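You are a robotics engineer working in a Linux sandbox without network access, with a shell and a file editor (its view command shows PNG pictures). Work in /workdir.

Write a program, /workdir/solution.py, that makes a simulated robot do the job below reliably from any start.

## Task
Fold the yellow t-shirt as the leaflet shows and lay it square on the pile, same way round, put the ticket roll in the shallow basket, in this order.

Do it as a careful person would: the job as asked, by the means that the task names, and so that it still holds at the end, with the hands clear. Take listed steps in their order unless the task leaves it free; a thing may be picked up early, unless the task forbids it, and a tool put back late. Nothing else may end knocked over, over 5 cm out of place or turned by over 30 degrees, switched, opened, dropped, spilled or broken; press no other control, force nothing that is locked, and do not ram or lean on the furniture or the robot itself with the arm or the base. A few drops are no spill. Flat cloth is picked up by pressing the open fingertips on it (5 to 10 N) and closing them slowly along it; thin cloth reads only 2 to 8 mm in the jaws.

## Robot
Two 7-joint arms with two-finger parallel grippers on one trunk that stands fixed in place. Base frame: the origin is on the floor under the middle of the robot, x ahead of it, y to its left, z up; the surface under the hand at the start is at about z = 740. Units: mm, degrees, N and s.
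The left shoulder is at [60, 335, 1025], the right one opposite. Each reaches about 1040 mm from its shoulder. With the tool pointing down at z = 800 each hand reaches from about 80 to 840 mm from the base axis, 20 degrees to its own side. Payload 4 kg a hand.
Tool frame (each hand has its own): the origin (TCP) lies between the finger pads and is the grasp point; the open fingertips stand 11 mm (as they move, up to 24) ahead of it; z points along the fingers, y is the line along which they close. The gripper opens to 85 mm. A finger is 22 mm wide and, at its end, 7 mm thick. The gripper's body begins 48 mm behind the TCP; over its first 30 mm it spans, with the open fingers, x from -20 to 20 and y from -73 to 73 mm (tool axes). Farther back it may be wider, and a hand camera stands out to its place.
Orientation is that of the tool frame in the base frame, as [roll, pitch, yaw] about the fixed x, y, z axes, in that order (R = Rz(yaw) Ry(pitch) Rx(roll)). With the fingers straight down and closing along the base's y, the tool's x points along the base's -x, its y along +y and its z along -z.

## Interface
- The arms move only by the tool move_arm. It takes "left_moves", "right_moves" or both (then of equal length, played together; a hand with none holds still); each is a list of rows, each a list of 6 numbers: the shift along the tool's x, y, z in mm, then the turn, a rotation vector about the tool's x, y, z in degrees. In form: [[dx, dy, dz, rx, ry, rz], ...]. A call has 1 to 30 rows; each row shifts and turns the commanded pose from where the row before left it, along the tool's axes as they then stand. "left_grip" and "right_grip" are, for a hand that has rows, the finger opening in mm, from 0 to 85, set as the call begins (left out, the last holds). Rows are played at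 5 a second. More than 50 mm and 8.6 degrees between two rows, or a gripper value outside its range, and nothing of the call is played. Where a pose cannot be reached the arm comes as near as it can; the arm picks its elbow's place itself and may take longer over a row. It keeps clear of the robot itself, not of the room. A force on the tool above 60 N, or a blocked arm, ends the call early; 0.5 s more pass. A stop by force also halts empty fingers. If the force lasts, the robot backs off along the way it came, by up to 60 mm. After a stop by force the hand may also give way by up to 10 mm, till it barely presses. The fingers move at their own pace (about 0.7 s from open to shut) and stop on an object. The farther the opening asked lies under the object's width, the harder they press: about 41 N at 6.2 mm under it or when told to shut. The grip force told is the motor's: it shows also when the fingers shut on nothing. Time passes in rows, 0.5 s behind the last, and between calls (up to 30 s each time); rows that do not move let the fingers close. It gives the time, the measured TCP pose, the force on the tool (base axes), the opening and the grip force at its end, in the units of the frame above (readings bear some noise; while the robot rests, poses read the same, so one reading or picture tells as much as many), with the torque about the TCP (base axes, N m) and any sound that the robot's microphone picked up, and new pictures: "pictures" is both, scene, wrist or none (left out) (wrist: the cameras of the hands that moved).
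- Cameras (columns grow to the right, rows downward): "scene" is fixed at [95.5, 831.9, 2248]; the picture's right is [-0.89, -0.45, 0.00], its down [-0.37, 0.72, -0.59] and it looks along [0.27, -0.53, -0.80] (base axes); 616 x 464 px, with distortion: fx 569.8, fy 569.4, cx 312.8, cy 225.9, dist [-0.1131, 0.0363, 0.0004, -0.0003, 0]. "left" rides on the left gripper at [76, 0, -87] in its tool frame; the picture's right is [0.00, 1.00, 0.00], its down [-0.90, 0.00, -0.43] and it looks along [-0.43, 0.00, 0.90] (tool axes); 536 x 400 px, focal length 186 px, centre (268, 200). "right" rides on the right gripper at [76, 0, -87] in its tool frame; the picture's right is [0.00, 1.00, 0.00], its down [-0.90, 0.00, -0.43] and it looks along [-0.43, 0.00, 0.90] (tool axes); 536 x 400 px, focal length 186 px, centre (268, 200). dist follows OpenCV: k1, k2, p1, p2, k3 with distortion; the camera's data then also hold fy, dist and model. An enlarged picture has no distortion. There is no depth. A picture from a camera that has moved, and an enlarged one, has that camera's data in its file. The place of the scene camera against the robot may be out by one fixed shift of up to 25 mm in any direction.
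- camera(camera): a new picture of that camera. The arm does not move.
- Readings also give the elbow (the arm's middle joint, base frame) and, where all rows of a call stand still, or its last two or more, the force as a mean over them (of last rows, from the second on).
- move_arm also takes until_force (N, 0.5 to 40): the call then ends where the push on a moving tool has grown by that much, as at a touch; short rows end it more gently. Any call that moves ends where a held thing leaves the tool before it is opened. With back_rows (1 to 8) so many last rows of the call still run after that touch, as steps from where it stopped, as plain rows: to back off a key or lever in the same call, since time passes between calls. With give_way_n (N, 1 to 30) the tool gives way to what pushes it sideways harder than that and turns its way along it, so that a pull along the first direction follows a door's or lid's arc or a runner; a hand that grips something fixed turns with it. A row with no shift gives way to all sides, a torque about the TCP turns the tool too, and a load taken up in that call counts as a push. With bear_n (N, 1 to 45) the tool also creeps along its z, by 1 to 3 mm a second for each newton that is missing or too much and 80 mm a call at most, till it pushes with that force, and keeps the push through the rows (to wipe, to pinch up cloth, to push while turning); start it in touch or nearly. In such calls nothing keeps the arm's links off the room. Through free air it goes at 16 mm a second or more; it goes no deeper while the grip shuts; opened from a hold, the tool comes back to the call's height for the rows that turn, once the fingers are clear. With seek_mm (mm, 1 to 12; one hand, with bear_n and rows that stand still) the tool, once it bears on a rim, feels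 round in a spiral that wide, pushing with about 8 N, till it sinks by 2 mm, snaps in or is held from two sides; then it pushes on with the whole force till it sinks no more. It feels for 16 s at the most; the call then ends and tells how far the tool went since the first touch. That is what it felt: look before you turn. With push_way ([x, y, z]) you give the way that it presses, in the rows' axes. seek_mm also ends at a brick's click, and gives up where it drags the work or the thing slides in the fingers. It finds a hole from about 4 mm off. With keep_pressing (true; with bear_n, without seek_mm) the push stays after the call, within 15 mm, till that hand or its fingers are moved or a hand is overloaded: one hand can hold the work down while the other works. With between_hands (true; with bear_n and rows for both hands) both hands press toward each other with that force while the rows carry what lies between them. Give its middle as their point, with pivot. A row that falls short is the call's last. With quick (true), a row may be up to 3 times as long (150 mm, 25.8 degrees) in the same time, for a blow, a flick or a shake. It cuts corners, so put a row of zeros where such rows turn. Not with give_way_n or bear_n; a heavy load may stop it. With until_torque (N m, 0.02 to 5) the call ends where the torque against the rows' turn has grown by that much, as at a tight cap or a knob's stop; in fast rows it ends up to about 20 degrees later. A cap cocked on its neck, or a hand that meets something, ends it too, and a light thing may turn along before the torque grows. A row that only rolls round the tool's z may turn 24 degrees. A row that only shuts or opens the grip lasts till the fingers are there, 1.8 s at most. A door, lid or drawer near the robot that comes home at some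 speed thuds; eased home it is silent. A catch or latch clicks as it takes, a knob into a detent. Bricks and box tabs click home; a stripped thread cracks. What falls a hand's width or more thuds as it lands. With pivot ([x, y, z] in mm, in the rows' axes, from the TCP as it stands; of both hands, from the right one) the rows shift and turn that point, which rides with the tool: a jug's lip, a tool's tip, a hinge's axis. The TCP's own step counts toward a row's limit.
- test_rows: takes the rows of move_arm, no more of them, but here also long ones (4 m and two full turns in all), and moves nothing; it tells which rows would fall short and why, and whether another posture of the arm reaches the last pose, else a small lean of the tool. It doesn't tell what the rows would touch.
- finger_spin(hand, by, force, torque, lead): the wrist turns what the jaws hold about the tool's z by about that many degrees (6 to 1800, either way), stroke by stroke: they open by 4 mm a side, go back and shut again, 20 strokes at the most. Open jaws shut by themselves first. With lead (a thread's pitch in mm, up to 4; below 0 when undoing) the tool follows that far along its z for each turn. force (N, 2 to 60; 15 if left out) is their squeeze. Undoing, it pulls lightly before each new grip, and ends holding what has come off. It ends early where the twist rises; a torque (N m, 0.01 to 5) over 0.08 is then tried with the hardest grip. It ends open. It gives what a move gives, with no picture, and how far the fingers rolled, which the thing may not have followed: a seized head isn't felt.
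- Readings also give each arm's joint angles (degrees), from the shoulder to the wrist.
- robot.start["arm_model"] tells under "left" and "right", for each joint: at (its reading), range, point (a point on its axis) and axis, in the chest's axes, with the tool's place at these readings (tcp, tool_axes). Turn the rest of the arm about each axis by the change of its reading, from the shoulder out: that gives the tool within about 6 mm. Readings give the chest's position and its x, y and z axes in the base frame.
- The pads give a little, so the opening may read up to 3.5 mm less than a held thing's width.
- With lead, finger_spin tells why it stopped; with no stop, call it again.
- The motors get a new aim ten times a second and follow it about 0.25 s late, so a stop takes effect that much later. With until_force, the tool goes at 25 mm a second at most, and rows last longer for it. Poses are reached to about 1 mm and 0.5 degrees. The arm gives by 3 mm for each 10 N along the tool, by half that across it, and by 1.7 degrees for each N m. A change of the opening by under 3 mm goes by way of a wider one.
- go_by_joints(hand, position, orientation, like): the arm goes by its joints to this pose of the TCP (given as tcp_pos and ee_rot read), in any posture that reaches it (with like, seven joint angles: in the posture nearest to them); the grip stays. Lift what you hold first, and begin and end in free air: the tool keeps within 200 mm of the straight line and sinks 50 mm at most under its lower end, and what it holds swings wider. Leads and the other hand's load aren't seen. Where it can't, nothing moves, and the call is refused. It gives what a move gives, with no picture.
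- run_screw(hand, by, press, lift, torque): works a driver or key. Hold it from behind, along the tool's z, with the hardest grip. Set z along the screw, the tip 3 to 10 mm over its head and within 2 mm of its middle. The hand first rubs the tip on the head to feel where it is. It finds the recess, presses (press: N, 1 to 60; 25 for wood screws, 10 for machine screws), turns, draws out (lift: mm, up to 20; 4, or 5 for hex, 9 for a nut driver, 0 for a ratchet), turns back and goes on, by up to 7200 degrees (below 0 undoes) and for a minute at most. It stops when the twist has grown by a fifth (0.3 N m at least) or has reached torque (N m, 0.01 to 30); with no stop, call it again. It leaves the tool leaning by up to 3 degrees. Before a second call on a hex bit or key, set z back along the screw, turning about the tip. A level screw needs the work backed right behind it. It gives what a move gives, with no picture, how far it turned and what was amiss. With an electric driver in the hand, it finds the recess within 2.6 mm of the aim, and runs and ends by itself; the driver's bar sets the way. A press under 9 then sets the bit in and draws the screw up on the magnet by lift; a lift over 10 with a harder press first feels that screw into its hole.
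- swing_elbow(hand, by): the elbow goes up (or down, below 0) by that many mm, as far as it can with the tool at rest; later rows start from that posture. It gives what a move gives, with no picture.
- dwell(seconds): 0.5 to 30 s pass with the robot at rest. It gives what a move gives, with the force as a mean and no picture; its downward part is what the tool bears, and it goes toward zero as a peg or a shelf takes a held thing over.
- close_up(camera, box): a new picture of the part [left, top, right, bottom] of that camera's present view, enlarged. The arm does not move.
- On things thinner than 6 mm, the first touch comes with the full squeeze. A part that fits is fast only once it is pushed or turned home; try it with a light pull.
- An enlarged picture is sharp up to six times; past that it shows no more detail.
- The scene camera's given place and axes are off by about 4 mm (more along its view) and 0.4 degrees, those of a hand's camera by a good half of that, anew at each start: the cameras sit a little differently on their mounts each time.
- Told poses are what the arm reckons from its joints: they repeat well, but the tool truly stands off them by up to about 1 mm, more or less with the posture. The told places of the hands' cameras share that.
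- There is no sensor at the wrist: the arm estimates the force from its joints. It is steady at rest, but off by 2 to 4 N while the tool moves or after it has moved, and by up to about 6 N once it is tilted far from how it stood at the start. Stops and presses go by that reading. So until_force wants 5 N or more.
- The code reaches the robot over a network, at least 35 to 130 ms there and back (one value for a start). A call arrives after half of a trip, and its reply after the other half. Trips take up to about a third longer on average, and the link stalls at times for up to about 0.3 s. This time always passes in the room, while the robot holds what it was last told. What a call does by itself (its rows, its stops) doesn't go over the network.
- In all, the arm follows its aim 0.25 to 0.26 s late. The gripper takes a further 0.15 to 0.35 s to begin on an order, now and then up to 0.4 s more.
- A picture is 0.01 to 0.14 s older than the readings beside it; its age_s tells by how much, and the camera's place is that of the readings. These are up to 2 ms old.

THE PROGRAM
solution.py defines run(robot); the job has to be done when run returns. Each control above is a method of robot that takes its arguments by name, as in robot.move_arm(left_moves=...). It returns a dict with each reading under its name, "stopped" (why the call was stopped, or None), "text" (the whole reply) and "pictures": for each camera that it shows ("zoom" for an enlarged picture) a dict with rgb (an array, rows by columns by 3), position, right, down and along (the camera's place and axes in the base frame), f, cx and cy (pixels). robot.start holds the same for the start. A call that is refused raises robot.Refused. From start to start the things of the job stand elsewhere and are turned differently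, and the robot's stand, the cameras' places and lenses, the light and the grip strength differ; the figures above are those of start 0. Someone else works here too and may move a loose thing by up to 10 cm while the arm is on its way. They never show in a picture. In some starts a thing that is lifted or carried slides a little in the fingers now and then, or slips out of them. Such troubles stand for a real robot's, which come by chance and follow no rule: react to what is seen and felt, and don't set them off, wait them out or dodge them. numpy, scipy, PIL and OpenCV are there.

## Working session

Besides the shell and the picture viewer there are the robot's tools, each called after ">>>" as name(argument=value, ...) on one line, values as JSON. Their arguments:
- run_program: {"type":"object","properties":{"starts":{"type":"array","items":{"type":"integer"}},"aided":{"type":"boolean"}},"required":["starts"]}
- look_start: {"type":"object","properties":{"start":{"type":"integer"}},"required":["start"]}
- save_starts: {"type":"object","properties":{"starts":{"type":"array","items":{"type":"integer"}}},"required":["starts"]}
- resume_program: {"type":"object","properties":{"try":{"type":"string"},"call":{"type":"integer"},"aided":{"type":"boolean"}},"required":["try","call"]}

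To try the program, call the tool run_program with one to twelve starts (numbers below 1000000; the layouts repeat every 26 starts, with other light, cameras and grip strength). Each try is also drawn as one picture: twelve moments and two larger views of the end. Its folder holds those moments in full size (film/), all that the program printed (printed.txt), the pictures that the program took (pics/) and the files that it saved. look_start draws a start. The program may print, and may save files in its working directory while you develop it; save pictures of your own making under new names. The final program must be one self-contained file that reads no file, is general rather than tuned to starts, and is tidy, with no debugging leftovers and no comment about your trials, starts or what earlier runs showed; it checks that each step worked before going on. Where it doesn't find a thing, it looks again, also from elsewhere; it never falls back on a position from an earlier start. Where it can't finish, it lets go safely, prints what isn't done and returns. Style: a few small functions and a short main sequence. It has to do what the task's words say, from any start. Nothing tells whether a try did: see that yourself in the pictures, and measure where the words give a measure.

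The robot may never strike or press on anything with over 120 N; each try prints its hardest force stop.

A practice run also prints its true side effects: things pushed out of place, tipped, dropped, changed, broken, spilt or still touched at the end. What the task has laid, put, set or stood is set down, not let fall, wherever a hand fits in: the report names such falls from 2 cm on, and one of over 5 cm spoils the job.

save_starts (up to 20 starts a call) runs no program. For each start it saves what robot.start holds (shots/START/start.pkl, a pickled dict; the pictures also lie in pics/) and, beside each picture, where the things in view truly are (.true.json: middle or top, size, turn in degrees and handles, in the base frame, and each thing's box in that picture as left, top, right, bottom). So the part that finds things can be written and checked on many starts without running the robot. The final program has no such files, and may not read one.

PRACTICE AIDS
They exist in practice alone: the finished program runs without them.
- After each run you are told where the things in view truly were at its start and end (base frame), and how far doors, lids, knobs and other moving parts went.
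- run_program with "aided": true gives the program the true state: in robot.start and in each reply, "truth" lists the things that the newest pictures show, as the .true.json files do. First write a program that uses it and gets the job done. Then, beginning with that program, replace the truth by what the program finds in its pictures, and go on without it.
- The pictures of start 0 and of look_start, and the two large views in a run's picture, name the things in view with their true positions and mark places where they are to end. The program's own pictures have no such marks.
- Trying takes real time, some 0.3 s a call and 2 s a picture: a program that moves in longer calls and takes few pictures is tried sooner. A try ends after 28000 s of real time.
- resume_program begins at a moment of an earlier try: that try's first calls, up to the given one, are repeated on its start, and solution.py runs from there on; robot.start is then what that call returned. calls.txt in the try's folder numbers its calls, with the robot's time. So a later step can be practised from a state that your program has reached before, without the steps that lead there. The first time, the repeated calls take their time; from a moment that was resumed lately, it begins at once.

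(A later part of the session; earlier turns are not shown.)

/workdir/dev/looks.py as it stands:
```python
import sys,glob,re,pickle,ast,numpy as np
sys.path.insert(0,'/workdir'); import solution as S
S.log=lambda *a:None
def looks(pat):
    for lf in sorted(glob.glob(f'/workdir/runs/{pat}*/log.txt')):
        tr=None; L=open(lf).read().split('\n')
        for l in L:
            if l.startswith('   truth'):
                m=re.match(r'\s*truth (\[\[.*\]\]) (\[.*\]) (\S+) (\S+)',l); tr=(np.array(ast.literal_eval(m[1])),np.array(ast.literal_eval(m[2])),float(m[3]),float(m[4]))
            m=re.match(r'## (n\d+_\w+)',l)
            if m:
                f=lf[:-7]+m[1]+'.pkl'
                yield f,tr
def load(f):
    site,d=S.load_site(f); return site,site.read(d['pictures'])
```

View /workdir/pics/m.png

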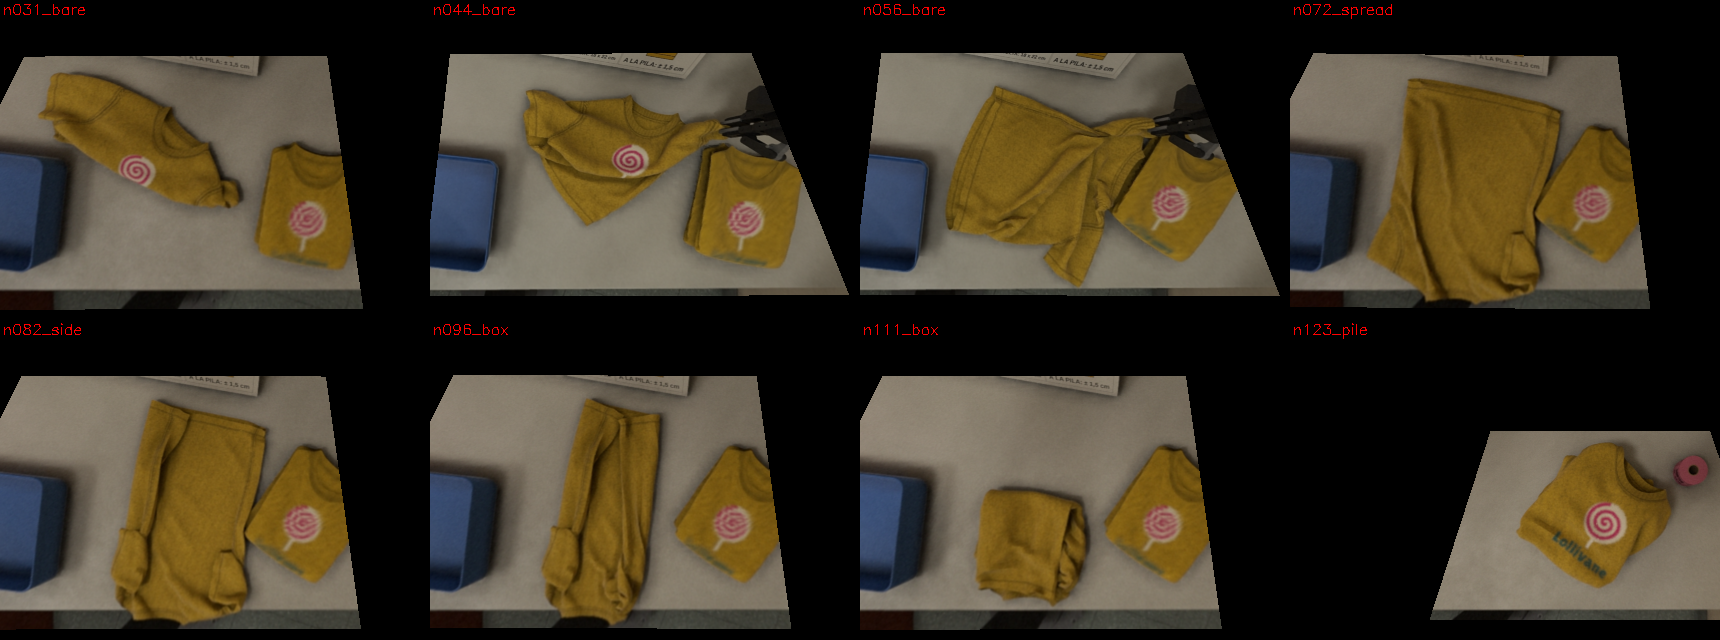

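```bash
cd /workdir; cat dev/rv.py | head -30; python3 dev/rv.py 8 245 250 037_104:n073 037_104:n084 037_104:n097 037_104:n113 037_105:n117 037_105:n130 037_105:n141 037_105:n157 037_109:n078 037_109:n089 037_109:n100 037_109:n117 037_109:n228 037_109:n240 037_109:n250 037_109:n266 037_112:n069 037_112:n080 037_112:n094 037_112:n111 037_116:n085 037_116:n097 037_116:n107 037_116:n124 037_123:n058 037_123:n072 037_123:n084 037_123:n098 037_125:n068 037_125:n078 037_125:n088 037_125:n103 037_106:n055 037_106:n066 037_106:n080 037_106:n097 037_121:n236 037_121:n247 037_121:n258 037_121:n273
```

```text
"""rv.py cols W R run_start:call ...: plan views round the cloth, any note"""
import sys; sys.path.insert(0,'/workdir/dev')
from looks import *
import cv2,os
os.chdir('/tmp'); cols,W,R=map(int,sys.argv[1:4]); ims=[]
for key in sys.argv[4:]:
    r,n=key.split(':')
    for f,tr in looks(r.replace('_','_start').replace('.','/')):
        if n in os.path.basename(f):
            d=pickle.load(open(f,'rb')); p=d['pictures'][int(os.environ.get('V',-1))]; z=744; k=W/(2*R)
            if 'pile' in f: c=d['site']['pile'].frame[:2]; z=796
            else:
                pts=S.GRID[load(f)[1].cloth]; c=(pts.min(0)+pts.max(0))/2
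            a,b=np.meshgrid(R-np.arange(W)/k,R-np.arange(W)/k,indexing='ij'); P=np.dstack([a+c[0],b+c[1],np.full(a.shape,z)])
            u,v=S.project(p,P,9); im=cv2.remap(np.ascontiguousarray(p['rgb'][...,::-1]),u,v,2); im=np.clip(im*(200/np.percentile(im[...,2],90)),0,255).astype('u1')
            q=lambda p:(int((R-(p[1]-c[1]))*k),int((R-(p[0]-c[0]))*k))
            if tr is not None:
                for i,p in enumerate([*tr[0],tr[1]]): cv2.circle(im,q(p),3,[(0,0,255),(0,0,255),(255,0,0),(255,0,0),(255,255,255)][i],-1)
            if 'pile' in f: cv2.polylines(im,[np.array([q(p) for p in S.corners_of(d['site']['pile'])])],True,(0,0,255),1)
            cv2.putText(im,f.split('start')[1].replace('/n',':')[:-4],(2,13),0,.5,(0,0,255),1); ims.append(im)
while len(ims)%cols: ims.append(ims[0]*0)
cv2.imwrite('/workdir/pics/m.png',np.vstack([np.hstack(ims[i:i+cols]) for i in range(0,len(ims),cols)]))
```

View /workdir/pics/m.png

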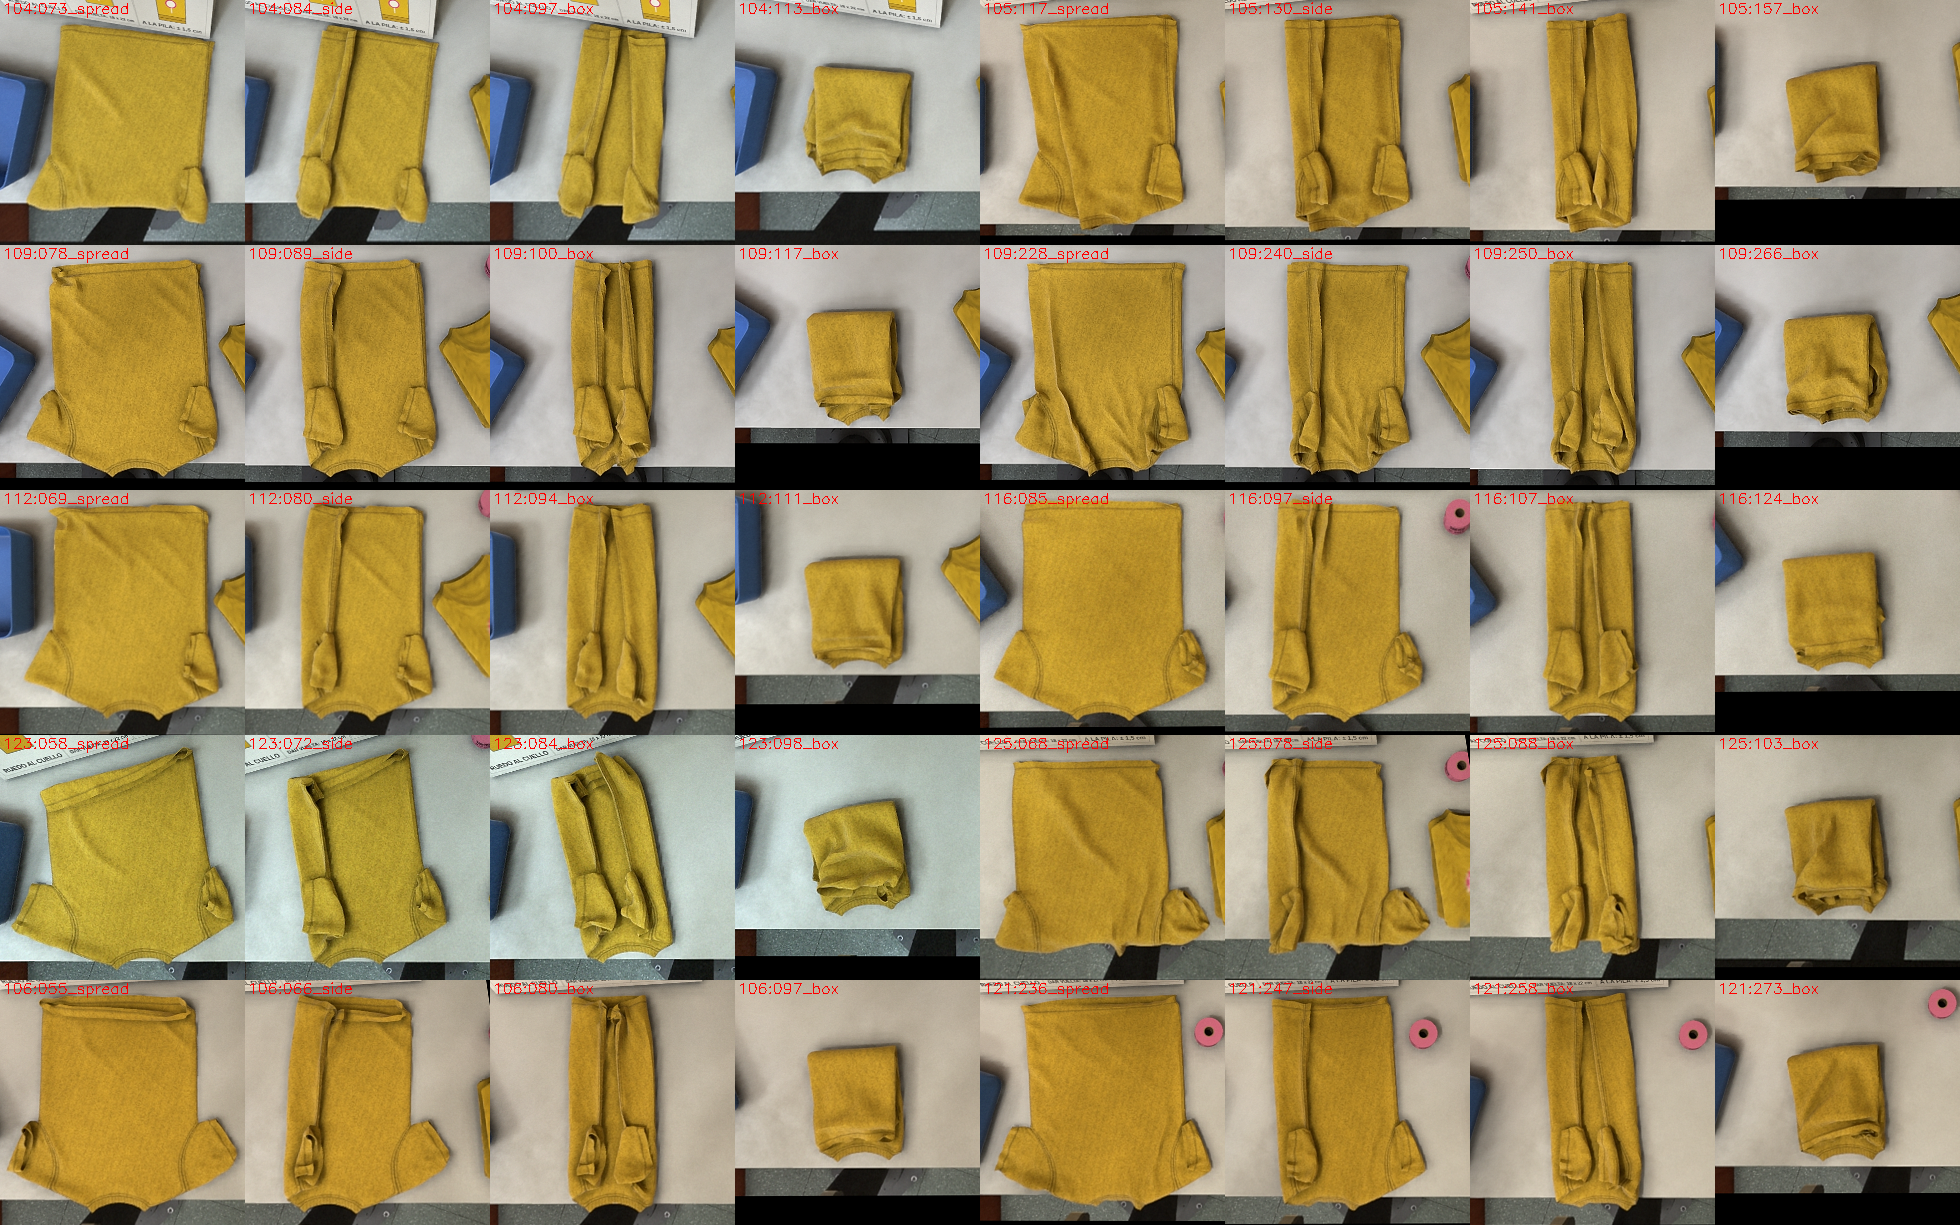

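```bash
cd /workdir && cat src/10_head.py src/20_arms.py src/30_plan.py
```

```text
"""Fold the yellow t-shirt as the leaflet shows, lay it on the pile, then put the ticket roll in the basket.

The shirt is lifted out of the basket, spread face down by drawing it over the table's edge, folded side, side, hem,
and turned over as it is laid on the pile. Each step is checked in the pictures of the hand cameras.
Lengths are in mm and angles in degrees. Pictures are redrawn as plans of the table, seen from above.
"""
from contextlib import suppress
from itertools import combinations, product
from types import SimpleNamespace

import cv2
import numpy as np
from scipy.ndimage import uniform_filter1d
from scipy.spatial.distance import cdist
from scipy.spatial.transform import Rotation

TABLE = 740.0
HANDS = ("left", "right")
SIDE = {"left": 1, "right": -1}
OTHER = {"left": "right", "right": "left"}


class Trouble(Exception):
    """The job cannot go on."""


class Mishap(Trouble):
    """A step went wrong; the shirt has to be spread out again."""


class NotOnTable(Mishap):
    """The shirt is not to be seen where it is spread out."""


class OutOfReach(Mishap):
    def __init__(self, hand):
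        super().__init__(f"a place is out of the {hand} hand's reach")
        self.hand = hand


def unit(vector):
    return np.asarray(vector, float) / max(np.linalg.norm(vector), 1e-9)


def heading(angle):
    return np.array([np.cos(np.radians(angle)), np.sin(np.radians(angle))])


def angle_of(vector):
    return np.degrees(np.arctan2(vector[1], vector[0]))


def wrap(angle, period=360):
    return (angle + period / 2) % period - period / 2


def to_table(frame, points):
    """Table coordinates of points given as (along, across) in a frame (x, y, angle)."""
    return frame[:2] + np.asarray(points, float) @ [heading(frame[2]), heading(frame[2] + 90)]


def to_frame(frame, points):
    return (np.asarray(points, float) - frame[:2]) @ np.transpose([heading(frame[2]), heading(frame[2] + 90)])


# ---------------------------------------------------------------- the arms
# A pose is (x, y, z, yaw, lean x, lean y): the shut fingertips, with z counted from the table,
# the way the camera side faces, and how far the fingers lean from straight down toward x and y.

SHOULDER = {hand: np.array([60, 335 * SIDE[hand], 1025 - TABLE]) for hand in HANDS}
UPPER_ARM, FOREARM, WRIST_TO_TIP, TCP_TO_TIP = 421, 314, 334, 24
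EASY_POSTURE = [0, 20, 0, 85, 0, 75, 0]
UP = np.array([0, 0, 1, 0, 0, 0])
LEANS = np.array([(x, y) for x in range(-81, 82, 3) for y in range(-81, 82, 3) if x * x + y * y < 82 ** 2], float)
GIRTH = np.array([22, 50, 55, 48, 48, 48, 30, 38, 45, 45, 45, 52, 50, 50, 50])  # the arm's radius at the points of arm_shape
HAND_SHAPE = np.array([(x * thick, y * wide, -back) for x in (-1, 1) for y in (-1, 0, 1) for back, thick, wide in
                       [(0, 11, 25), (20, 11, 30), (40, 14, 38), (55, 20, 54), (90, 20, 70), (105, 38, 45)]]
                      + [(x, y, -100) for x in (60, 96) for y in (-25, 25)])
OVER_TABLE = np.where(HAND_SHAPE[:, 2] < -30, 12, -50)


def rotation(poses):
    poses = np.asarray(poses, float)
    zero = 0 * poses[..., 3]
    lean = Rotation.from_rotvec(np.stack([poses[..., 5], -poses[..., 4], zero], -1), degrees=True)
    return lean * Rotation.from_euler("xyz", np.stack([zero + 180, zero, poses[..., 3]], -1), degrees=True)


def arm_shape(hand, poses):
    """For each pose, how the arm strains to reach it with its elbow up (inf if it cannot), and points along the arm."""
    axes = rotation(poses).as_matrix()
    tip, side, along, shoulder = poses[:, :3], axes[..., 0], axes[..., 2], SHOULDER[hand]
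    wrist = tip - WRIST_TO_TIP * along
    span = np.linalg.norm(wrist - shoulder, axis=1, keepdims=True)
    out = (wrist - shoulder) / span
    up = ([0, 0, 1] - out * out[:, 2:]) / np.sqrt(1.0001 - out[:, 2:] ** 2)
    ahead = (span ** 2 + UPPER_ARM ** 2 - FOREARM ** 2) / (2 * span)
    elbow = shoulder + ahead * out + np.sqrt(np.maximum(UPPER_ARM ** 2 - ahead ** 2, 0)) * up
    forearm = (wrist - elbow) / FOREARM
    bend = np.sum(forearm * along, 1)
    twist = np.sum(forearm * side, 1) / np.sqrt(1.0001 - np.minimum(bend ** 2, 1))
    reached = ((span[:, 0] > 305) & (span[:, 0] < 729) & (bend > -0.28) & (twist > -0.85) & (out[:, 2] < 0.93)
               & (wrist[:, 0] > np.clip(185 - 0.4 * SIDE[hand] * wrist[:, 1], 185, 260))
               & (abs(poses[:, 3] - angle_of(out.T)) < 165) & (abs(poses[:, 3]) <= 150))
    points = ([tip - back * along for back in (15, 70, 130, 200, 270, WRIST_TO_TIP)]
              + [tip - 115 * along + 75 * side, tip - 185 * along + 55 * side]
              + [wrist + part * (elbow - wrist) for part in (0.25, 0.5, 0.75, 1)]
              + [elbow + part * (shoulder - elbow) for part in (0.2, 0.4, 0.6)])
    strain = 2 * np.maximum(span[:, 0] - 705, 0) + 2 * np.maximum(np.hypot(*poses[:, 4:].T) - 66, 0)
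    return np.where(reached, strain, np.inf), np.stack(points, 1)


def too_low(poses, relief):
    """By how much the hand would have to rise from each pose to clear the things on the table."""
    points = poses[:, None, :3] + HAND_SHAPE @ rotation(poses).inv().as_matrix()
    return np.maximum(np.maximum(sample(relief, points[..., :2]), OVER_TABLE) - points[..., 2], 0).max(1)


def options(hand, tip, yaws, lean=(0, 0), swivel=0, level=False, relief=None):
    """Reachable poses at a point, the nearest to one of the yaws and to the lean first, with their cost and arm points.

    Level poses keep both fingertips at one height, as a pinch needs.
    """
    rows = []
    for yaw, turn in product(yaws, range(-swivel, swivel + 1, 15)):
        leans = np.outer(range(-54, 55, 3), heading(yaw + turn)) if level else LEANS
        rows += [(yaw + turn, *each, max(0.8 * abs(turn), 2 * abs(turn) - 36) + 0.05 * abs(yaw)) for each in leans.tolist()]
    poses = np.c_[np.tile(tip, (len(rows), 1)), np.array(rows)[:, :3]]
    cost = np.array(rows)[:, 3] + np.linalg.norm(poses[:, 4:] - lean, axis=1)
    if relief is not None:
        cost += 40 * too_low(poses, relief)
    strain, points = arm_shape(hand, poses)
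    cost += strain
    order = np.argsort(cost, kind="stable")[:np.isfinite(cost).sum()]
    if not len(order):
        raise OutOfReach(hand)
    order = order[np.unique(np.geomspace(1, len(order), 130).astype(int)) - 1]
    return poses[order], cost[order], points[order]


def choose(choices):
    """One pose for each hand out of its options: the best that keep the arms clear of each other."""
    if len(choices) == 1:
        return {hand: poses[0] for hand, (poses, _, _) in choices.items()}
    (poses_l, cost_l, points_l), (poses_r, cost_r, points_r) = choices["left"], choices["right"]
    gaps = cdist(points_l.reshape(-1, 3), points_r.reshape(-1, 3)).reshape(len(poses_l), len(GIRTH), len(poses_r), -1)
    gap = (gaps - GIRTH - GIRTH[:, None, None]).min((1, 3))
    left, right = np.unravel_index(np.argmin(cost_l[:, None] + cost_r + 3 * np.maximum(35 - gap, 0)), gap.shape)
    if gap[left, right] < -8:
        raise Mishap("the arms would meet")
    return {"left": poses_l[left], "right": poses_r[right]}


def shifted(poses, x=0, y=0, z=0):
    return {hand: pose + [x, y, z, 0, 0, 0] for hand, pose in poses.items()}


def raised(poses, by):
    """The poses higher up and a little nearer to the middle of the arms' reach."""
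    return {hand: pose + by * np.array([np.clip((420 - pose[0]) / 800, -0.2, 0.2), 0, 1, 0, 0, 0]) for hand, pose in poses.items()}


class Arms:
    """Moves the hands through poses and takes pictures with their cameras."""

    def __init__(self, robot):
        self.robot, self.reply = robot, robot.start
        self.pose = {hand: self.measured(hand) for hand in HANDS}
        self.relief = np.full(GRID.shape[:2], -50.0)
        self.opening = {hand: self.width(hand) for hand in HANDS}

    def measured(self, hand):
        turn = Rotation.from_euler("xyz", self.reply[hand + "_ee_rot"], degrees=True)
        along = turn.apply([0, 0, 1])
        tip = np.array(self.reply[hand + "_tcp_pos"]) + TCP_TO_TIP * along - [0, 0, TABLE]
        pose = np.array([*tip, 0, *unit(along[:2]) * np.degrees(np.arccos(np.clip(-along[2], -1, 1)))])
        yaw = -angle_of((rotation(pose).inv() * turn).apply([1, 0, 0]))
        wound = angle_of(tip - SHOULDER[hand]) - SIDE[hand] * self.reply[hand + "_joint angles"][6]
        pose[3] = wound + wrap(yaw - wound)
        return pose

    def width(self, hand):
        return self.reply[hand + "_grip_width"]

    def push(self, hand):
        return self.reply[hand + "_ft_force"][2]

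    def steps(self, stops, length):
        """Short steps in straight lines from where the hands are through the stops."""
        steps = [{hand: self.pose[hand] for hand in stops[0]}]
        for stop in stops:
            changes = np.array([stop[hand] - steps[-1][hand] for hand in stop]).reshape(-1, 2, 3)
            count = int(np.max(np.linalg.norm(changes, axis=2) / [length, 7.4])) + 1
            lines = [np.linspace(steps[-1][hand], stop[hand], count + 1)[1:] for hand in stop]
            steps += [dict(zip(stop, poses)) for poses in zip(*lines)]
        return steps[1:]

    def rows(self, hand, steps):
        poses = np.array([self.pose[hand]] + [step[hand] for step in steps])
        turns = rotation(poses)
        shifts = np.diff(poses[:, :3] - turns.apply([0, 0, TCP_TO_TIP]), axis=0)
        return np.c_[turns[:-1].inv().apply(shifts), (turns[:-1].inv() * turns[1:]).as_rotvec(degrees=True)].tolist()

    def move(self, *stops, step=45, opening=None, tries=3, **settings):
        """Go through the stops, each {hand: pose}, rising over things in the way. False if the hands did not get there."""
        hands = list(stops[0])
        DEV.lifted = max(too_low(pose[None], self.relief)[0] for each in self.steps(stops, step) for pose in each.values())  # DEV
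        steps = self.steps([{hand: pose + UP * too_low(pose[None], self.relief) for hand, pose in each.items()}
                            for each in self.steps(stops, step)], 46)
        if opening is not None:
            self.opening.update(dict.fromkeys(hands, opening))
            settings.update({hand + "_grip": float(opening) for hand in hands})
        self.reply = self.robot.move_arm(**{hand + "_moves": self.rows(hand, steps[:30]) for hand in hands}, **settings)
        reached = {hand: self.measured(hand) for hand in hands}
        short = [max(abs(reached[hand] - each[hand]).max() for hand in hands) for each in steps[:30]]
        astray = self.reply["stopped"] or short[-1] > 12 or "out of reach" in self.reply["text"]
        self.pose.update(reached if astray else steps[:30][-1])
        if self.reply["stopped"]:
            return False
        if short[-1] > 20:
            return tries > 1 and self.move(*steps[np.argmin(short) + 1:] or steps[-1:], tries=tries - 1, **settings)
        return len(steps) <= 30 or self.move(*steps[30:], tries=tries, **settings)

    def twisted(self, hand):
        joints = np.array(self.reply[hand + "_joint angles"])
        return abs(joints[[0, 2, 4]]).max() > 115 or joints[5] < 0

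    def unwind(self, hand, pose):
        """Bring a twisted arm to a pose in its easy posture, by way of its own side if there is no room for that."""
        aside = np.array([470, 480 * SIDE[hand], 330, 0, 0, 0])
        for start, end in [(self.pose[hand] + UP * max(200 - self.pose[hand][2], 1), pose), (pose, aside), (aside, aside), (aside, pose)]:
            if self.twisted(hand):
                self.move({hand: start})
                turn = rotation(end)
                log("!! unwind", hand, self.reply[hand + "_joint angles"])  # DEV
                with suppress(self.robot.Refused):
                    self.reply = self.robot.go_by_joints(
                        hand=hand, position=(end[:3] + [0, 0, TABLE] - turn.apply([0, 0, TCP_TO_TIP])).tolist(),
                        orientation=turn.as_euler("xyz", degrees=True).tolist(), like=EASY_POSTURE)
                    self.pose[hand] = self.measured(hand)
        self.move({hand: pose}, opening=85)

    def stand(self, poses):
        """Bring empty hands to poses high over the table."""
        if unflipped := {hand: pose for hand, pose in poses.items() if self.reply[hand + "_joint angles"][5] >= 0}:
            self.move(unflipped, opening=85)
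        for hand in filter(self.twisted, poses):
            self.unwind(hand, poses[hand])

    def grip(self, hands, width, rows=2):
        """Set the opening; a tilted hand rises as it opens, so that its lower finger does not dig in."""
        rise = {hand: 0.1 + max(width - self.width(hand), 0) / 2 * abs(rotation(self.pose[hand]).as_matrix()[2, 1]) for hand in hands}
        creep = [{hand: self.pose[hand] + UP * rise[hand] * (i + 1) / rows for hand in hands} for i in range(rows)]
        return self.move(*creep, opening=width)

    def picture(self, hand, region=None):
        """A picture from a hand's camera, enlarged to the given points of the table if there are any."""
        if region is None:
            return self.robot.camera(camera=hand)["pictures"][hand]
        first = self.robot.start["pictures"][hand]
        began = Rotation.from_euler("xyz", self.robot.start[hand + "_ee_rot"], degrees=True)
        turn = rotation(self.pose[hand])
        in_tool = turn.inv().apply(np.c_[region, np.zeros(len(region))] - self.pose[hand][:3]) + [0, 0, TCP_TO_TIP]
        rays = began.apply(in_tool) + self.robot.start[hand + "_tcp_pos"] - first["position"]
        pixels = rays @ np.transpose([first["right"], first["down"]]) / np.maximum(rays @ first["along"], 1)[:, None]
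        pixels = np.clip(pixels * first["f"] + [first["cx"], first["cy"]], 0, [first["rgb"].shape[1], 228])
        box = [int(value) for value in (*pixels.min(0), *pixels.max(0))]
        return self.robot.close_up(camera=hand, box=box)["pictures"]["zoom"]


# ---------------------------------------------------------------- plans of the table

CELL = 2.0
ORIGIN = np.array([150.0, -1000.0])
GRID = ORIGIN + CELL * np.stack(np.meshgrid(np.arange(450), np.arange(1000)), -1)
FINGERS_IN_VIEW = 0.13  # the slope below the line of sight at which the fingers come into the picture


def project(picture, points, lowest):
    """Pixel columns and rows of points; -1 for those behind the camera or too low in the picture."""
    axes = np.transpose([picture["right"], picture["down"], picture["along"]])
    x, y, depth = np.moveaxis((points - picture["position"]) @ axes, -1, 0)
    seen = (depth > 1) & (y < lowest * depth)
    scale = picture["f"] / np.maximum(depth, 1)
    return np.where(seen, [x * scale + picture["cx"] - 0.5, y * scale + picture["cy"] - 0.5], -1).astype(np.float32)


def plan(picture, height, lowest=FINGERS_IN_VIEW):
    """The picture redrawn on the level plane at this height over the table, sorted by colour."""
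    points = np.dstack([GRID, np.full(GRID.shape[:2], TABLE + height)])
    smooth = cv2.GaussianBlur(np.ascontiguousarray(picture["rgb"]), (0, 0), 0.7)
    columns, rows = project(picture, points, lowest)
    seen = (columns >= 0) & (columns <= smooth.shape[1] - 1) & (rows >= 0) & (rows <= smooth.shape[0] - 1)
    rgb = cv2.remap(smooth, columns, rows, cv2.INTER_LINEAR) * seen[..., None]
    grey = rgb.min(2) > 0.6 * rgb.max(2)
    white = np.percentile(rgb[grey][::7], 75, axis=0) if grey.sum() > 500 else np.full(3, 180)
    red, green, blue = np.moveaxis(rgb * (180 / white).astype(np.float32), -1, 0)
    return SimpleNamespace(
        rgb=rgb, seen=seen, grey=grey,
        yellow=(blue < 0.66 * green - 2) & (green > 0.6 * red) & (red > 0.9 * green),
        blue=(blue > 1.45 * red + 4) & (blue > 1.2 * green),
        pink=(red > 1.27 * green + 5) & (blue > 0.97 * green) & (green > 0.2 * red))


def cells(points):
    return np.round((np.asarray(points) - ORIGIN) / CELL).astype(np.int32)


def sample(image, points):
    index = np.clip(cells(points), 0, np.array(image.shape[1::-1]) - 1)
    return image[index[..., 1], index[..., 0]]


def draw(polygon):
    return cv2.fillPoly(np.zeros(GRID.shape[:2], np.uint8), [cells(polygon)], 1) > 0


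def distance_to(mask):
    return CELL * np.minimum(cv2.distanceTransform((~mask).astype(np.uint8), cv2.DIST_L2, 5), 1e4)


def outside_of(mask):
    """The distance to a mask's rim, negative within it."""
    return distance_to(mask) - distance_to(~mask)


def grow(mask, by):
    return distance_to(mask) <= by if by >= 0 else distance_to(~mask) > -by


def area(mask):
    return np.count_nonzero(mask) * CELL ** 2


def blobs(mask, least):
    """The patches of a mask with their holes filled, largest first."""
    contours, _ = cv2.findContours(mask.astype(np.uint8), cv2.RETR_EXTERNAL, cv2.CHAIN_APPROX_SIMPLE)
    large = [c for c in contours if cv2.contourArea(c) * CELL ** 2 >= least]
    return [draw(ORIGIN + CELL * c[:, 0]) for c in sorted(large, key=cv2.contourArea, reverse=True)]


def box_round(mask):
    """The smallest rectangle round a mask: its frame, along the longer side, and its size."""
    centre, size, angle = cv2.minAreaRect(GRID[mask].astype(np.float32))
    return SimpleNamespace(frame=np.array([*centre, wrap(angle + 90 * (size[0] < size[1]), 180)]),
                           size=np.array([max(size), min(size)]) + CELL / 2)


def corners_of(box, margin=0):
    return to_table(box.frame, (box.size / 2 + margin) * [[1, 1], [1, -1], [-1, -1], [-1, 1]])


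# ---------------------------------------------------------------- the things on the table

BASKET_SIZE, BASKET_HEIGHT, BASKET_FLOOR = np.array([236, 206]), 60, 4
PILE_SIZE, PILE_HEIGHT = np.array([220, 182]), 42
ROLL_WIDTH, ROLL_HEIGHT = 52, 30
LEAFLET_WIDTH, LEAFLET_HEIGHT, LEAFLET_SLOPE = 430, 275, 1.38
ICON_HEIGHT, ICON_PITCH, ICON_TO_FOOT = 68, 133, 44  # the lower row of drawings on the leaflet


def find_basket(picture):
    view = plan(picture, BASKET_HEIGHT)
    for blob in blobs(grow(grow(view.blue | view.yellow, 4), -4), 30000):
        if area(blob & view.blue) > 12000:
            box = box_round(grow(grow(blob & view.blue, -2), 2))
            if np.all(abs(box.size - BASKET_SIZE - 15) < 35) and area(blob) > 0.8 * box.size.prod():
                return SimpleNamespace(frame=box.frame, size=BASKET_SIZE + 4)
    return None


def find_pile(picture):
    """The pile, with its frame pointing from the collar to the fold, as the lollipop's stick does."""
    view = plan(picture, PILE_HEIGHT - 6)
    for blob in blobs(grow(grow(view.yellow, 4), -4), 28000):
        box = box_round(blob)
        if np.all(abs(box.size - PILE_SIZE - 6) < 22) and area(blob & view.pink) > 200:
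            printed = grow(blob, -8) & ~view.yellow
            stick = GRID[printed] - GRID[blob & view.pink].mean(0)
            stick = stick[np.linalg.norm(stick, axis=1) > 42].sum(0)
            box.frame[2] += 180 * (stick @ heading(box.frame[2]) <= 0)
            return box
    return None


def find_roll(picture):
    view = plan(picture, ROLL_HEIGHT - 4)
    for blob in blobs(view.pink, 1100):
        box = box_round(blob)
        if 28 < box.size[1] < 64 and box.size[0] < 90 and area(blob & view.pink) > 0.5 * box.size.prod():
            around = grow(blob, 16) & ~grow(blob, 6)
            if view.seen[around].all() and np.mean((view.grey | view.blue)[around]) > 0.5:
                return box
    return None


def find_leaflet(picture):
    """The frame of the leaflet's foot, pointing into the leaflet, from its lower row of drawings."""
    marks = [GRID[blob].mean(0) for blob in blobs(plan(picture, ICON_HEIGHT).yellow, 1200) if area(blob) < 9000]
    for right, middle, left in combinations(sorted(marks, key=lambda mark: mark[1]), 3):
        if abs(np.linalg.norm(left - right) - 2 * ICON_PITCH) < 20 and np.linalg.norm(left + right - 2 * middle) < 30:
            angle = angle_of(left - right) - 90
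            return np.array([*((left + middle + right) / 3 - ICON_TO_FOOT * heading(angle)), angle])
    return None


def find_edge(picture, y):
    """The x of the table's front edge: where the darker floor gives way to the table top."""
    view = plan(picture, 0)
    rows = abs(GRID[:, 0, 1] - y) < 100
    light = np.log(np.median(view.rgb[rows, :, 0], axis=0) + 1.0)
    seen = view.seen[rows].all(0)
    step = (light[4:] - light[:-4]) * (seen[4:] & seen[:-4] & (GRID[0, 4:, 0] < 520))
    edges = np.flatnonzero(step > 0.18)
    return GRID[0, edges[-1], 0] + 2 * CELL if len(edges) else None


def find_lobes(cloth):
    """The ends that stick out of a heap, largest first: the middle of each and the way it points."""
    core = grow(grow(cloth, -45), 45)
    centre = GRID[cloth].mean(0)
    middles = [GRID[lobe].mean(0) for lobe in blobs(cloth & ~grow(core, 5), 150)]
    return [(middle, angle_of(middle - centre)) for middle in middles] + [(centre, 0.0)]
```

```bash
cd /workdir && cat src/40_shirt.py src/50_site.py
```

```text
# ---------------------------------------------------------------- the shirt's shape
# Points of the shirt are (along, across), from the middle of the collar toward the hem.

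LENGTH, HALF_BODY = 430, 156
HALF_OUTLINE = np.array([(18, 0), (14, 32), (0, 55), (39, 135), (96, 230), (184, 192), (178, 157), (LENGTH, HALF_BODY)])
MIDDLE = np.array([210.0, 0.0])
HEM_AMISS = 7.0  # how far an edge may differ from a hem and still count as one


def dotted(corners):
    return np.vstack([np.linspace(a, b, int(np.linalg.norm(np.subtract(b, a)) // 12) + 1, endpoint=False)
                      for a, b in zip(corners, corners[1:])])


OUTLINE = dotted(np.vstack([HALF_OUTLINE, HALF_OUTLINE[::-1] * [1, -1]]))
WITHIN = np.array(list(product(range(60, 400, 40), range(-120, 121, 40))))


def rim_of(cloth):
    """Points 4 mm apart round the cloth, anticlockwise."""
    contour = cv2.findContours(cloth.astype(np.uint8), cv2.RETR_EXTERNAL, cv2.CHAIN_APPROX_NONE)[0][0]
    corners = ORIGIN + CELL * cv2.approxPolyDP(contour, 0.9, True)[::-1, 0]
    run = np.r_[0, np.cumsum(np.linalg.norm(np.roll(corners, -1, 0) - corners, axis=1))]
    return np.transpose([np.interp(np.arange(0, run[-1], 4), run[:-1], axis, period=run[-1]) for axis in corners.T])


def square_in(cloth, facing):
    """The rectangle that folded cloth fills, pointing about this way, and how far the rim strays out of it and into it."""
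    rim = rim_of(cloth)
    chords = (np.roll(rim, 10, 0) - rim) @ [1, 1j]
    frame = np.r_[0, 0, facing + wrap(np.angle(np.sum(chords ** 4), deg=True) / 4 - facing, 90)]
    low, high = np.percentile(to_frame(frame, GRID[cloth]), [5, 95], axis=0)
    frame[:2], size = to_table(frame, (low + high) / 2), (high - low) / 0.9
    strays = (abs(to_frame(frame, rim)) - size / 2).max(1)
    return SimpleNamespace(frame=frame, size=size, cloth=cloth, bulge=strays.max(), dent=-strays.min())


def straightness(points):
    """The direction of a run of points and how far they stray from a straight line."""
    direction = angle_of(points[-4:].mean(0) - points[:4].mean(0))
    return direction, to_frame(np.r_[0, 0, direction], points)[:, 1].std()


def stitching(picture, rim):
    """How clearly a thin dark line runs just inside each point of the rim, from 0 to 1."""
    inward = heading(angle_of((np.roll(rim, -3, 0) - np.roll(rim, 3, 0)).T) + 90).T
    points = np.insert(rim + np.arange(4, 25)[:, None, None] * inward, 2, TABLE + 4, axis=2)
    light = cv2.remap(picture["rgb"][..., :2].sum(2, dtype=np.float32), *project(picture, points, FINGERS_IN_VIEW), cv2.INTER_LINEAR)
    light = uniform_filter1d(np.log(light + 1), 11, mode="wrap")
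    return np.clip((np.minimum(light[:-10], light[10:]) - light[5:-5]).max(0) / 0.07, 0, 1)


def end_of(points, way, inset=16):
    """Where to pinch the end of the cloth that sticks out farthest this way, and the way that end points."""
    end = points[np.argmax(points @ heading(way))]
    outward = unit(end - points[np.linalg.norm(points - end, axis=1) < 30].mean(0))
    return end - inset * outward, angle_of(outward)


def corner_of(points, way, side, insets):
    """A point near one corner of the cloth's edge that points this way: so far in from that edge and from the side."""
    points = points[points @ heading(way) > np.max(points @ heading(way)) - 100]
    corner = points[np.argmax(points @ heading(way + 45 * side))]
    return to_table(np.r_[corner, way], np.multiply(insets, [-1, -side]))


def find_hem(cloth, pictures):
    """The way the hem points, if the rim shows it: a straight stitched edge across the whole width of the body."""
    rim, points = rim_of(cloth), GRID[::2, ::2][cloth[::2, ::2]]
    stitched = np.max([stitching(picture, rim) for picture in pictures], 0)
    least, hem = HEM_AMISS, None
    for first in range(0, len(rim), 2):
        run = np.arange(first, first + 54) % len(rim)
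        direction, stray = straightness(rim[run])
        along, across = to_frame(np.r_[rim[run].mean(0), direction - 90], points).T
        width = np.ptp(across[along > -130]) + 2 * CELL
        filled = 4 * area(along > -130) / (130 * width)
        amiss = (stray + 12 * (1 - np.percentile(stitched[run], 35)) + max(abs(width - 309) - 20, 0) / 4
                 + max(along.max() - 10, 0) / 2 + 70 * max(0.94 - filled, 0))
        if amiss < least:
            least, hem = amiss, wrap(direction - 90)
    DEV.amiss = least  # DEV
    return hem


def lettered(view, cloth):
    """Whether the green lettering of the shirt's front shows."""
    red, green, _ = view.rgb[grow(cloth, -20) & view.seen].T + 1.0
    return len(red) > 0 and area(red / green < 0.75 * np.median(red / green)) > 40


def find_body(cloth, frame):
    """The frame of the shirt, lying about in this frame, from its side seams; its width; and whether the seams run evenly."""
    for _ in range(2):
        along, across = to_frame(frame, GRID[cloth]).T
        collar = np.percentile(along, 98) + 8 - LENGTH
        rows = collar + np.arange(210, 391, 10)
        left, right = np.transpose([np.percentile(across[np.argsort(abs(along - row))[:300]], [100, 0]) for row in rows])
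        width = np.median(left - right)
        even = abs(left - right - width) < 10
        slope, offset = np.polyfit(rows, (left + right) / 2, 1, w=even + 0.01)
        frame = np.r_[to_table(frame, (collar, offset + slope * collar)), frame[2] + angle_of((1, slope))]
    return SimpleNamespace(frame=frame, width=width, flat=abs(width - 310) < 24 and even.mean() > 0.7)


def lies_open(seen, body):
    """Whether the cloth fills the shirt's outline, the sleeves apart, and keeps within it."""
    outline, trunk = (draw(to_table(body.frame, points)) for points in (OUTLINE, OUTLINE.clip([0, -HALF_BODY], [LENGTH, HALF_BODY])))
    bare, spare = trunk & seen.known & (seen.outside > 22), seen.cloth & seen.known & ~grow(outline, 10)
    log("## open", area(bare), area(spare), body)  # DEV
    return body.flat and area(bare) < 2000 and area(spare) < 4000
# ---------------------------------------------------------------- looking round

VIEW_HEIGHT = 350


def hover(hand, place, height=VIEW_HEIGHT, ahead=0):
    """The pose from which a hand's camera looks down on a place."""
    return choose({hand: options(hand, [place[0] - 65, place[1], height], [0], (ahead, 0))})


def search(arms, hand, find, name, near):
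    """Look for a thing from over a place, then from elsewhere over the table until it shows."""
    beyond = max(SIDE[hand] * arms.pose[OTHER[hand]][1] + 280, -160)
    elsewhere = [(x, SIDE[hand] * y) for x in (420, 660) for y in (-150, 100, 350, 600, 800) if y > beyond]
    for place in [near, *sorted(elsewhere, key=lambda place: np.linalg.norm(place - near))]:
        arms.stand(hover(hand, place, ahead=np.clip((place[0] - 400) / 12, 0, 20)))
        if (found := find(arms.picture(hand))) is not None:
            return found
    raise Trouble(f"the {name} was not found")


def locate(arms, hand, find, name, box):
    """Measure a thing from straight above, following it if it is no longer where it was."""
    for _ in range(4):
        place = box.frame[:2]
        arms.stand(hover(hand, place, 290))
        picture = arms.picture(hand, place + [[-170, -170], [-170, 170], [170, 170], [170, -170]])
        found = find(picture)
        box = found or search(arms, hand, find, name, place)
        box.picture = picture
        if found and np.linalg.norm(box.frame[:2] - place) < 40:
            break
    return box


class Site:
    """The table as seen: what stands on it, and the free place where the shirt is spread out."""

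    def __init__(self, arms):
        near = {hand: np.array([470, 335 * SIDE[hand]]) for hand in HANDS}
        arms.stand({**hover("left", near["left"], ahead=6), **hover("right", near["right"], ahead=6)})
        self.basket = search(arms, "left", find_basket, "basket", near["left"])
        self.pile = locate(arms, "right", find_pile, "pile", search(arms, "right", find_pile, "pile", near["right"]))
        middle = (self.basket.frame[:2] + self.pile.frame[:2]) / 2
        hand = "left" if middle[1] > 0 else "right"
        self.edge = search(arms, hand, lambda picture: find_edge(picture, middle[1]), "table's edge", middle - [50, 0])
        self.leaflet = search(arms, hand, find_leaflet, "leaflet", middle + [90, 0])
        self.roll = find_roll(arms.picture(hand))
        self.update()

    def update(self):
        taken = to_frame(self.leaflet, GRID)[..., 0] > 0
        taken |= (self.relief() > 0) | (GRID[..., 1] > self.basket.frame[1]) | (GRID[..., 1] < self.pile.frame[1])
        self.room = outside_of(taken)
        self.spread = min(self.placings(range(-90, 100, 6), range(-24, 25, 4)), key=self.crowding)
        self.centre = to_table(self.spread, MIDDLE)

    def relief(self, without=()):
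        """A plan of the heights that the hands must stay above."""
        depth, across = np.moveaxis(to_frame(self.leaflet, GRID), -1, 0)
        heights = np.where((depth > 0) & (abs(across) < LEAFLET_WIDTH / 2), np.minimum(LEAFLET_SLOPE * depth, LEAFLET_HEIGHT), -50)
        for thing, height in (self.roll, ROLL_HEIGHT), (self.pile, PILE_HEIGHT), (self.basket, BASKET_HEIGHT):
            if thing and not any(thing is other for other in without):
                heights[draw(corners_of(thing, 3))] = height + 8
        return heights

    def placings(self, depths, angles):
        return [np.array([self.edge + depth, y, angle]) for depth in depths for angle in angles
                for y in np.arange(self.pile.frame[1] + 220, self.basket.frame[1] - 220, 10)]

    def crowding(self, frame):
        """How badly the shirt would lie in this frame: against things, over the edge or far to one side."""
        outline = to_table(frame, OUTLINE)
        hem = to_table(frame, [(LENGTH, HALF_BODY), (LENGTH, -HALF_BODY)])
        return (np.sum(np.maximum(22 - sample(self.room, outline), 0) ** 2)
                + 1e5 * np.sum(sample(self.room, to_table(frame, WITHIN)) < 0)
                + 8 * np.sum(np.maximum(35 - sample(self.room, hem), 0) ** 2)
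                + 0.4 * np.sum(np.maximum(self.edge + 15 - outline[:, 0], 0) ** 2)
                + 6 * frame[2] ** 2 + 2 * abs(frame[1]) + max(abs(frame[1]) - 180, 0) ** 2 + frame[0])

    def look(self, arms):
        """The shirt on the table as the cameras of the free hands see it; notes too if the basket has been moved."""
        hands = [hand for hand in HANDS if not holds(arms, hand)]
        ahead = (self.centre[0] - 450) / 9
        arms.stand({hand: hover(hand, (530, self.centre[1] + 170 * SIDE[hand]), 385, ahead)[hand] for hand in hands})
        basket = find_basket(arms.picture(hands[0]))
        if basket and np.linalg.norm(basket.frame[:2] - self.basket.frame[:2]) > 18:
            log("!! basket moved", basket.frame)  # DEV
            self.basket = basket
            self.update()
            arms.relief = self.relief()
        region = [(x, self.centre[1] + y) for x in (self.edge - 40, self.centre[0] + 280) for y in (-310, 310)]
        return self.read([arms.picture(hand, region) for hand in hands])

    def read(self, pictures):
        views = [plan(picture, 4) for picture in pictures]
        pile = draw(corners_of(self.pile, 16))
        known = (views[0].seen | views[-1].seen) & ~pile & (to_frame(self.leaflet, GRID)[..., 0] < 12)
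        cloth = known & np.all([view.yellow | view.pink | ~view.seen for view in views], 0)
        if self.roll:
            cloth &= ~(draw(corners_of(self.roll, 15)) & (views[0].pink | views[-1].pink))
        patches = blobs(grow(grow(grow(cloth, -3), 9), -6), 8000)
        free = (self.room > 28) & (GRID[..., 0] > self.edge + 8)
        cloth = max(patches, key=lambda patch: area(patch & free), default=~free)
        if area(cloth & free) < 3000:
            raise NotOnTable("the shirt does not lie free on the table")
        DEV.seen = dict(views=views, pictures=pictures)  # DEV
        return SimpleNamespace(cloth=cloth, free=GRID[cloth & free], hem=find_hem(cloth, pictures), outside=outside_of(cloth),
                               known=known & (GRID[..., 0] > self.edge), face_up=any(lettered(view, cloth) for view in views))


# ---------------------------------------------------------------- handling cloth
```

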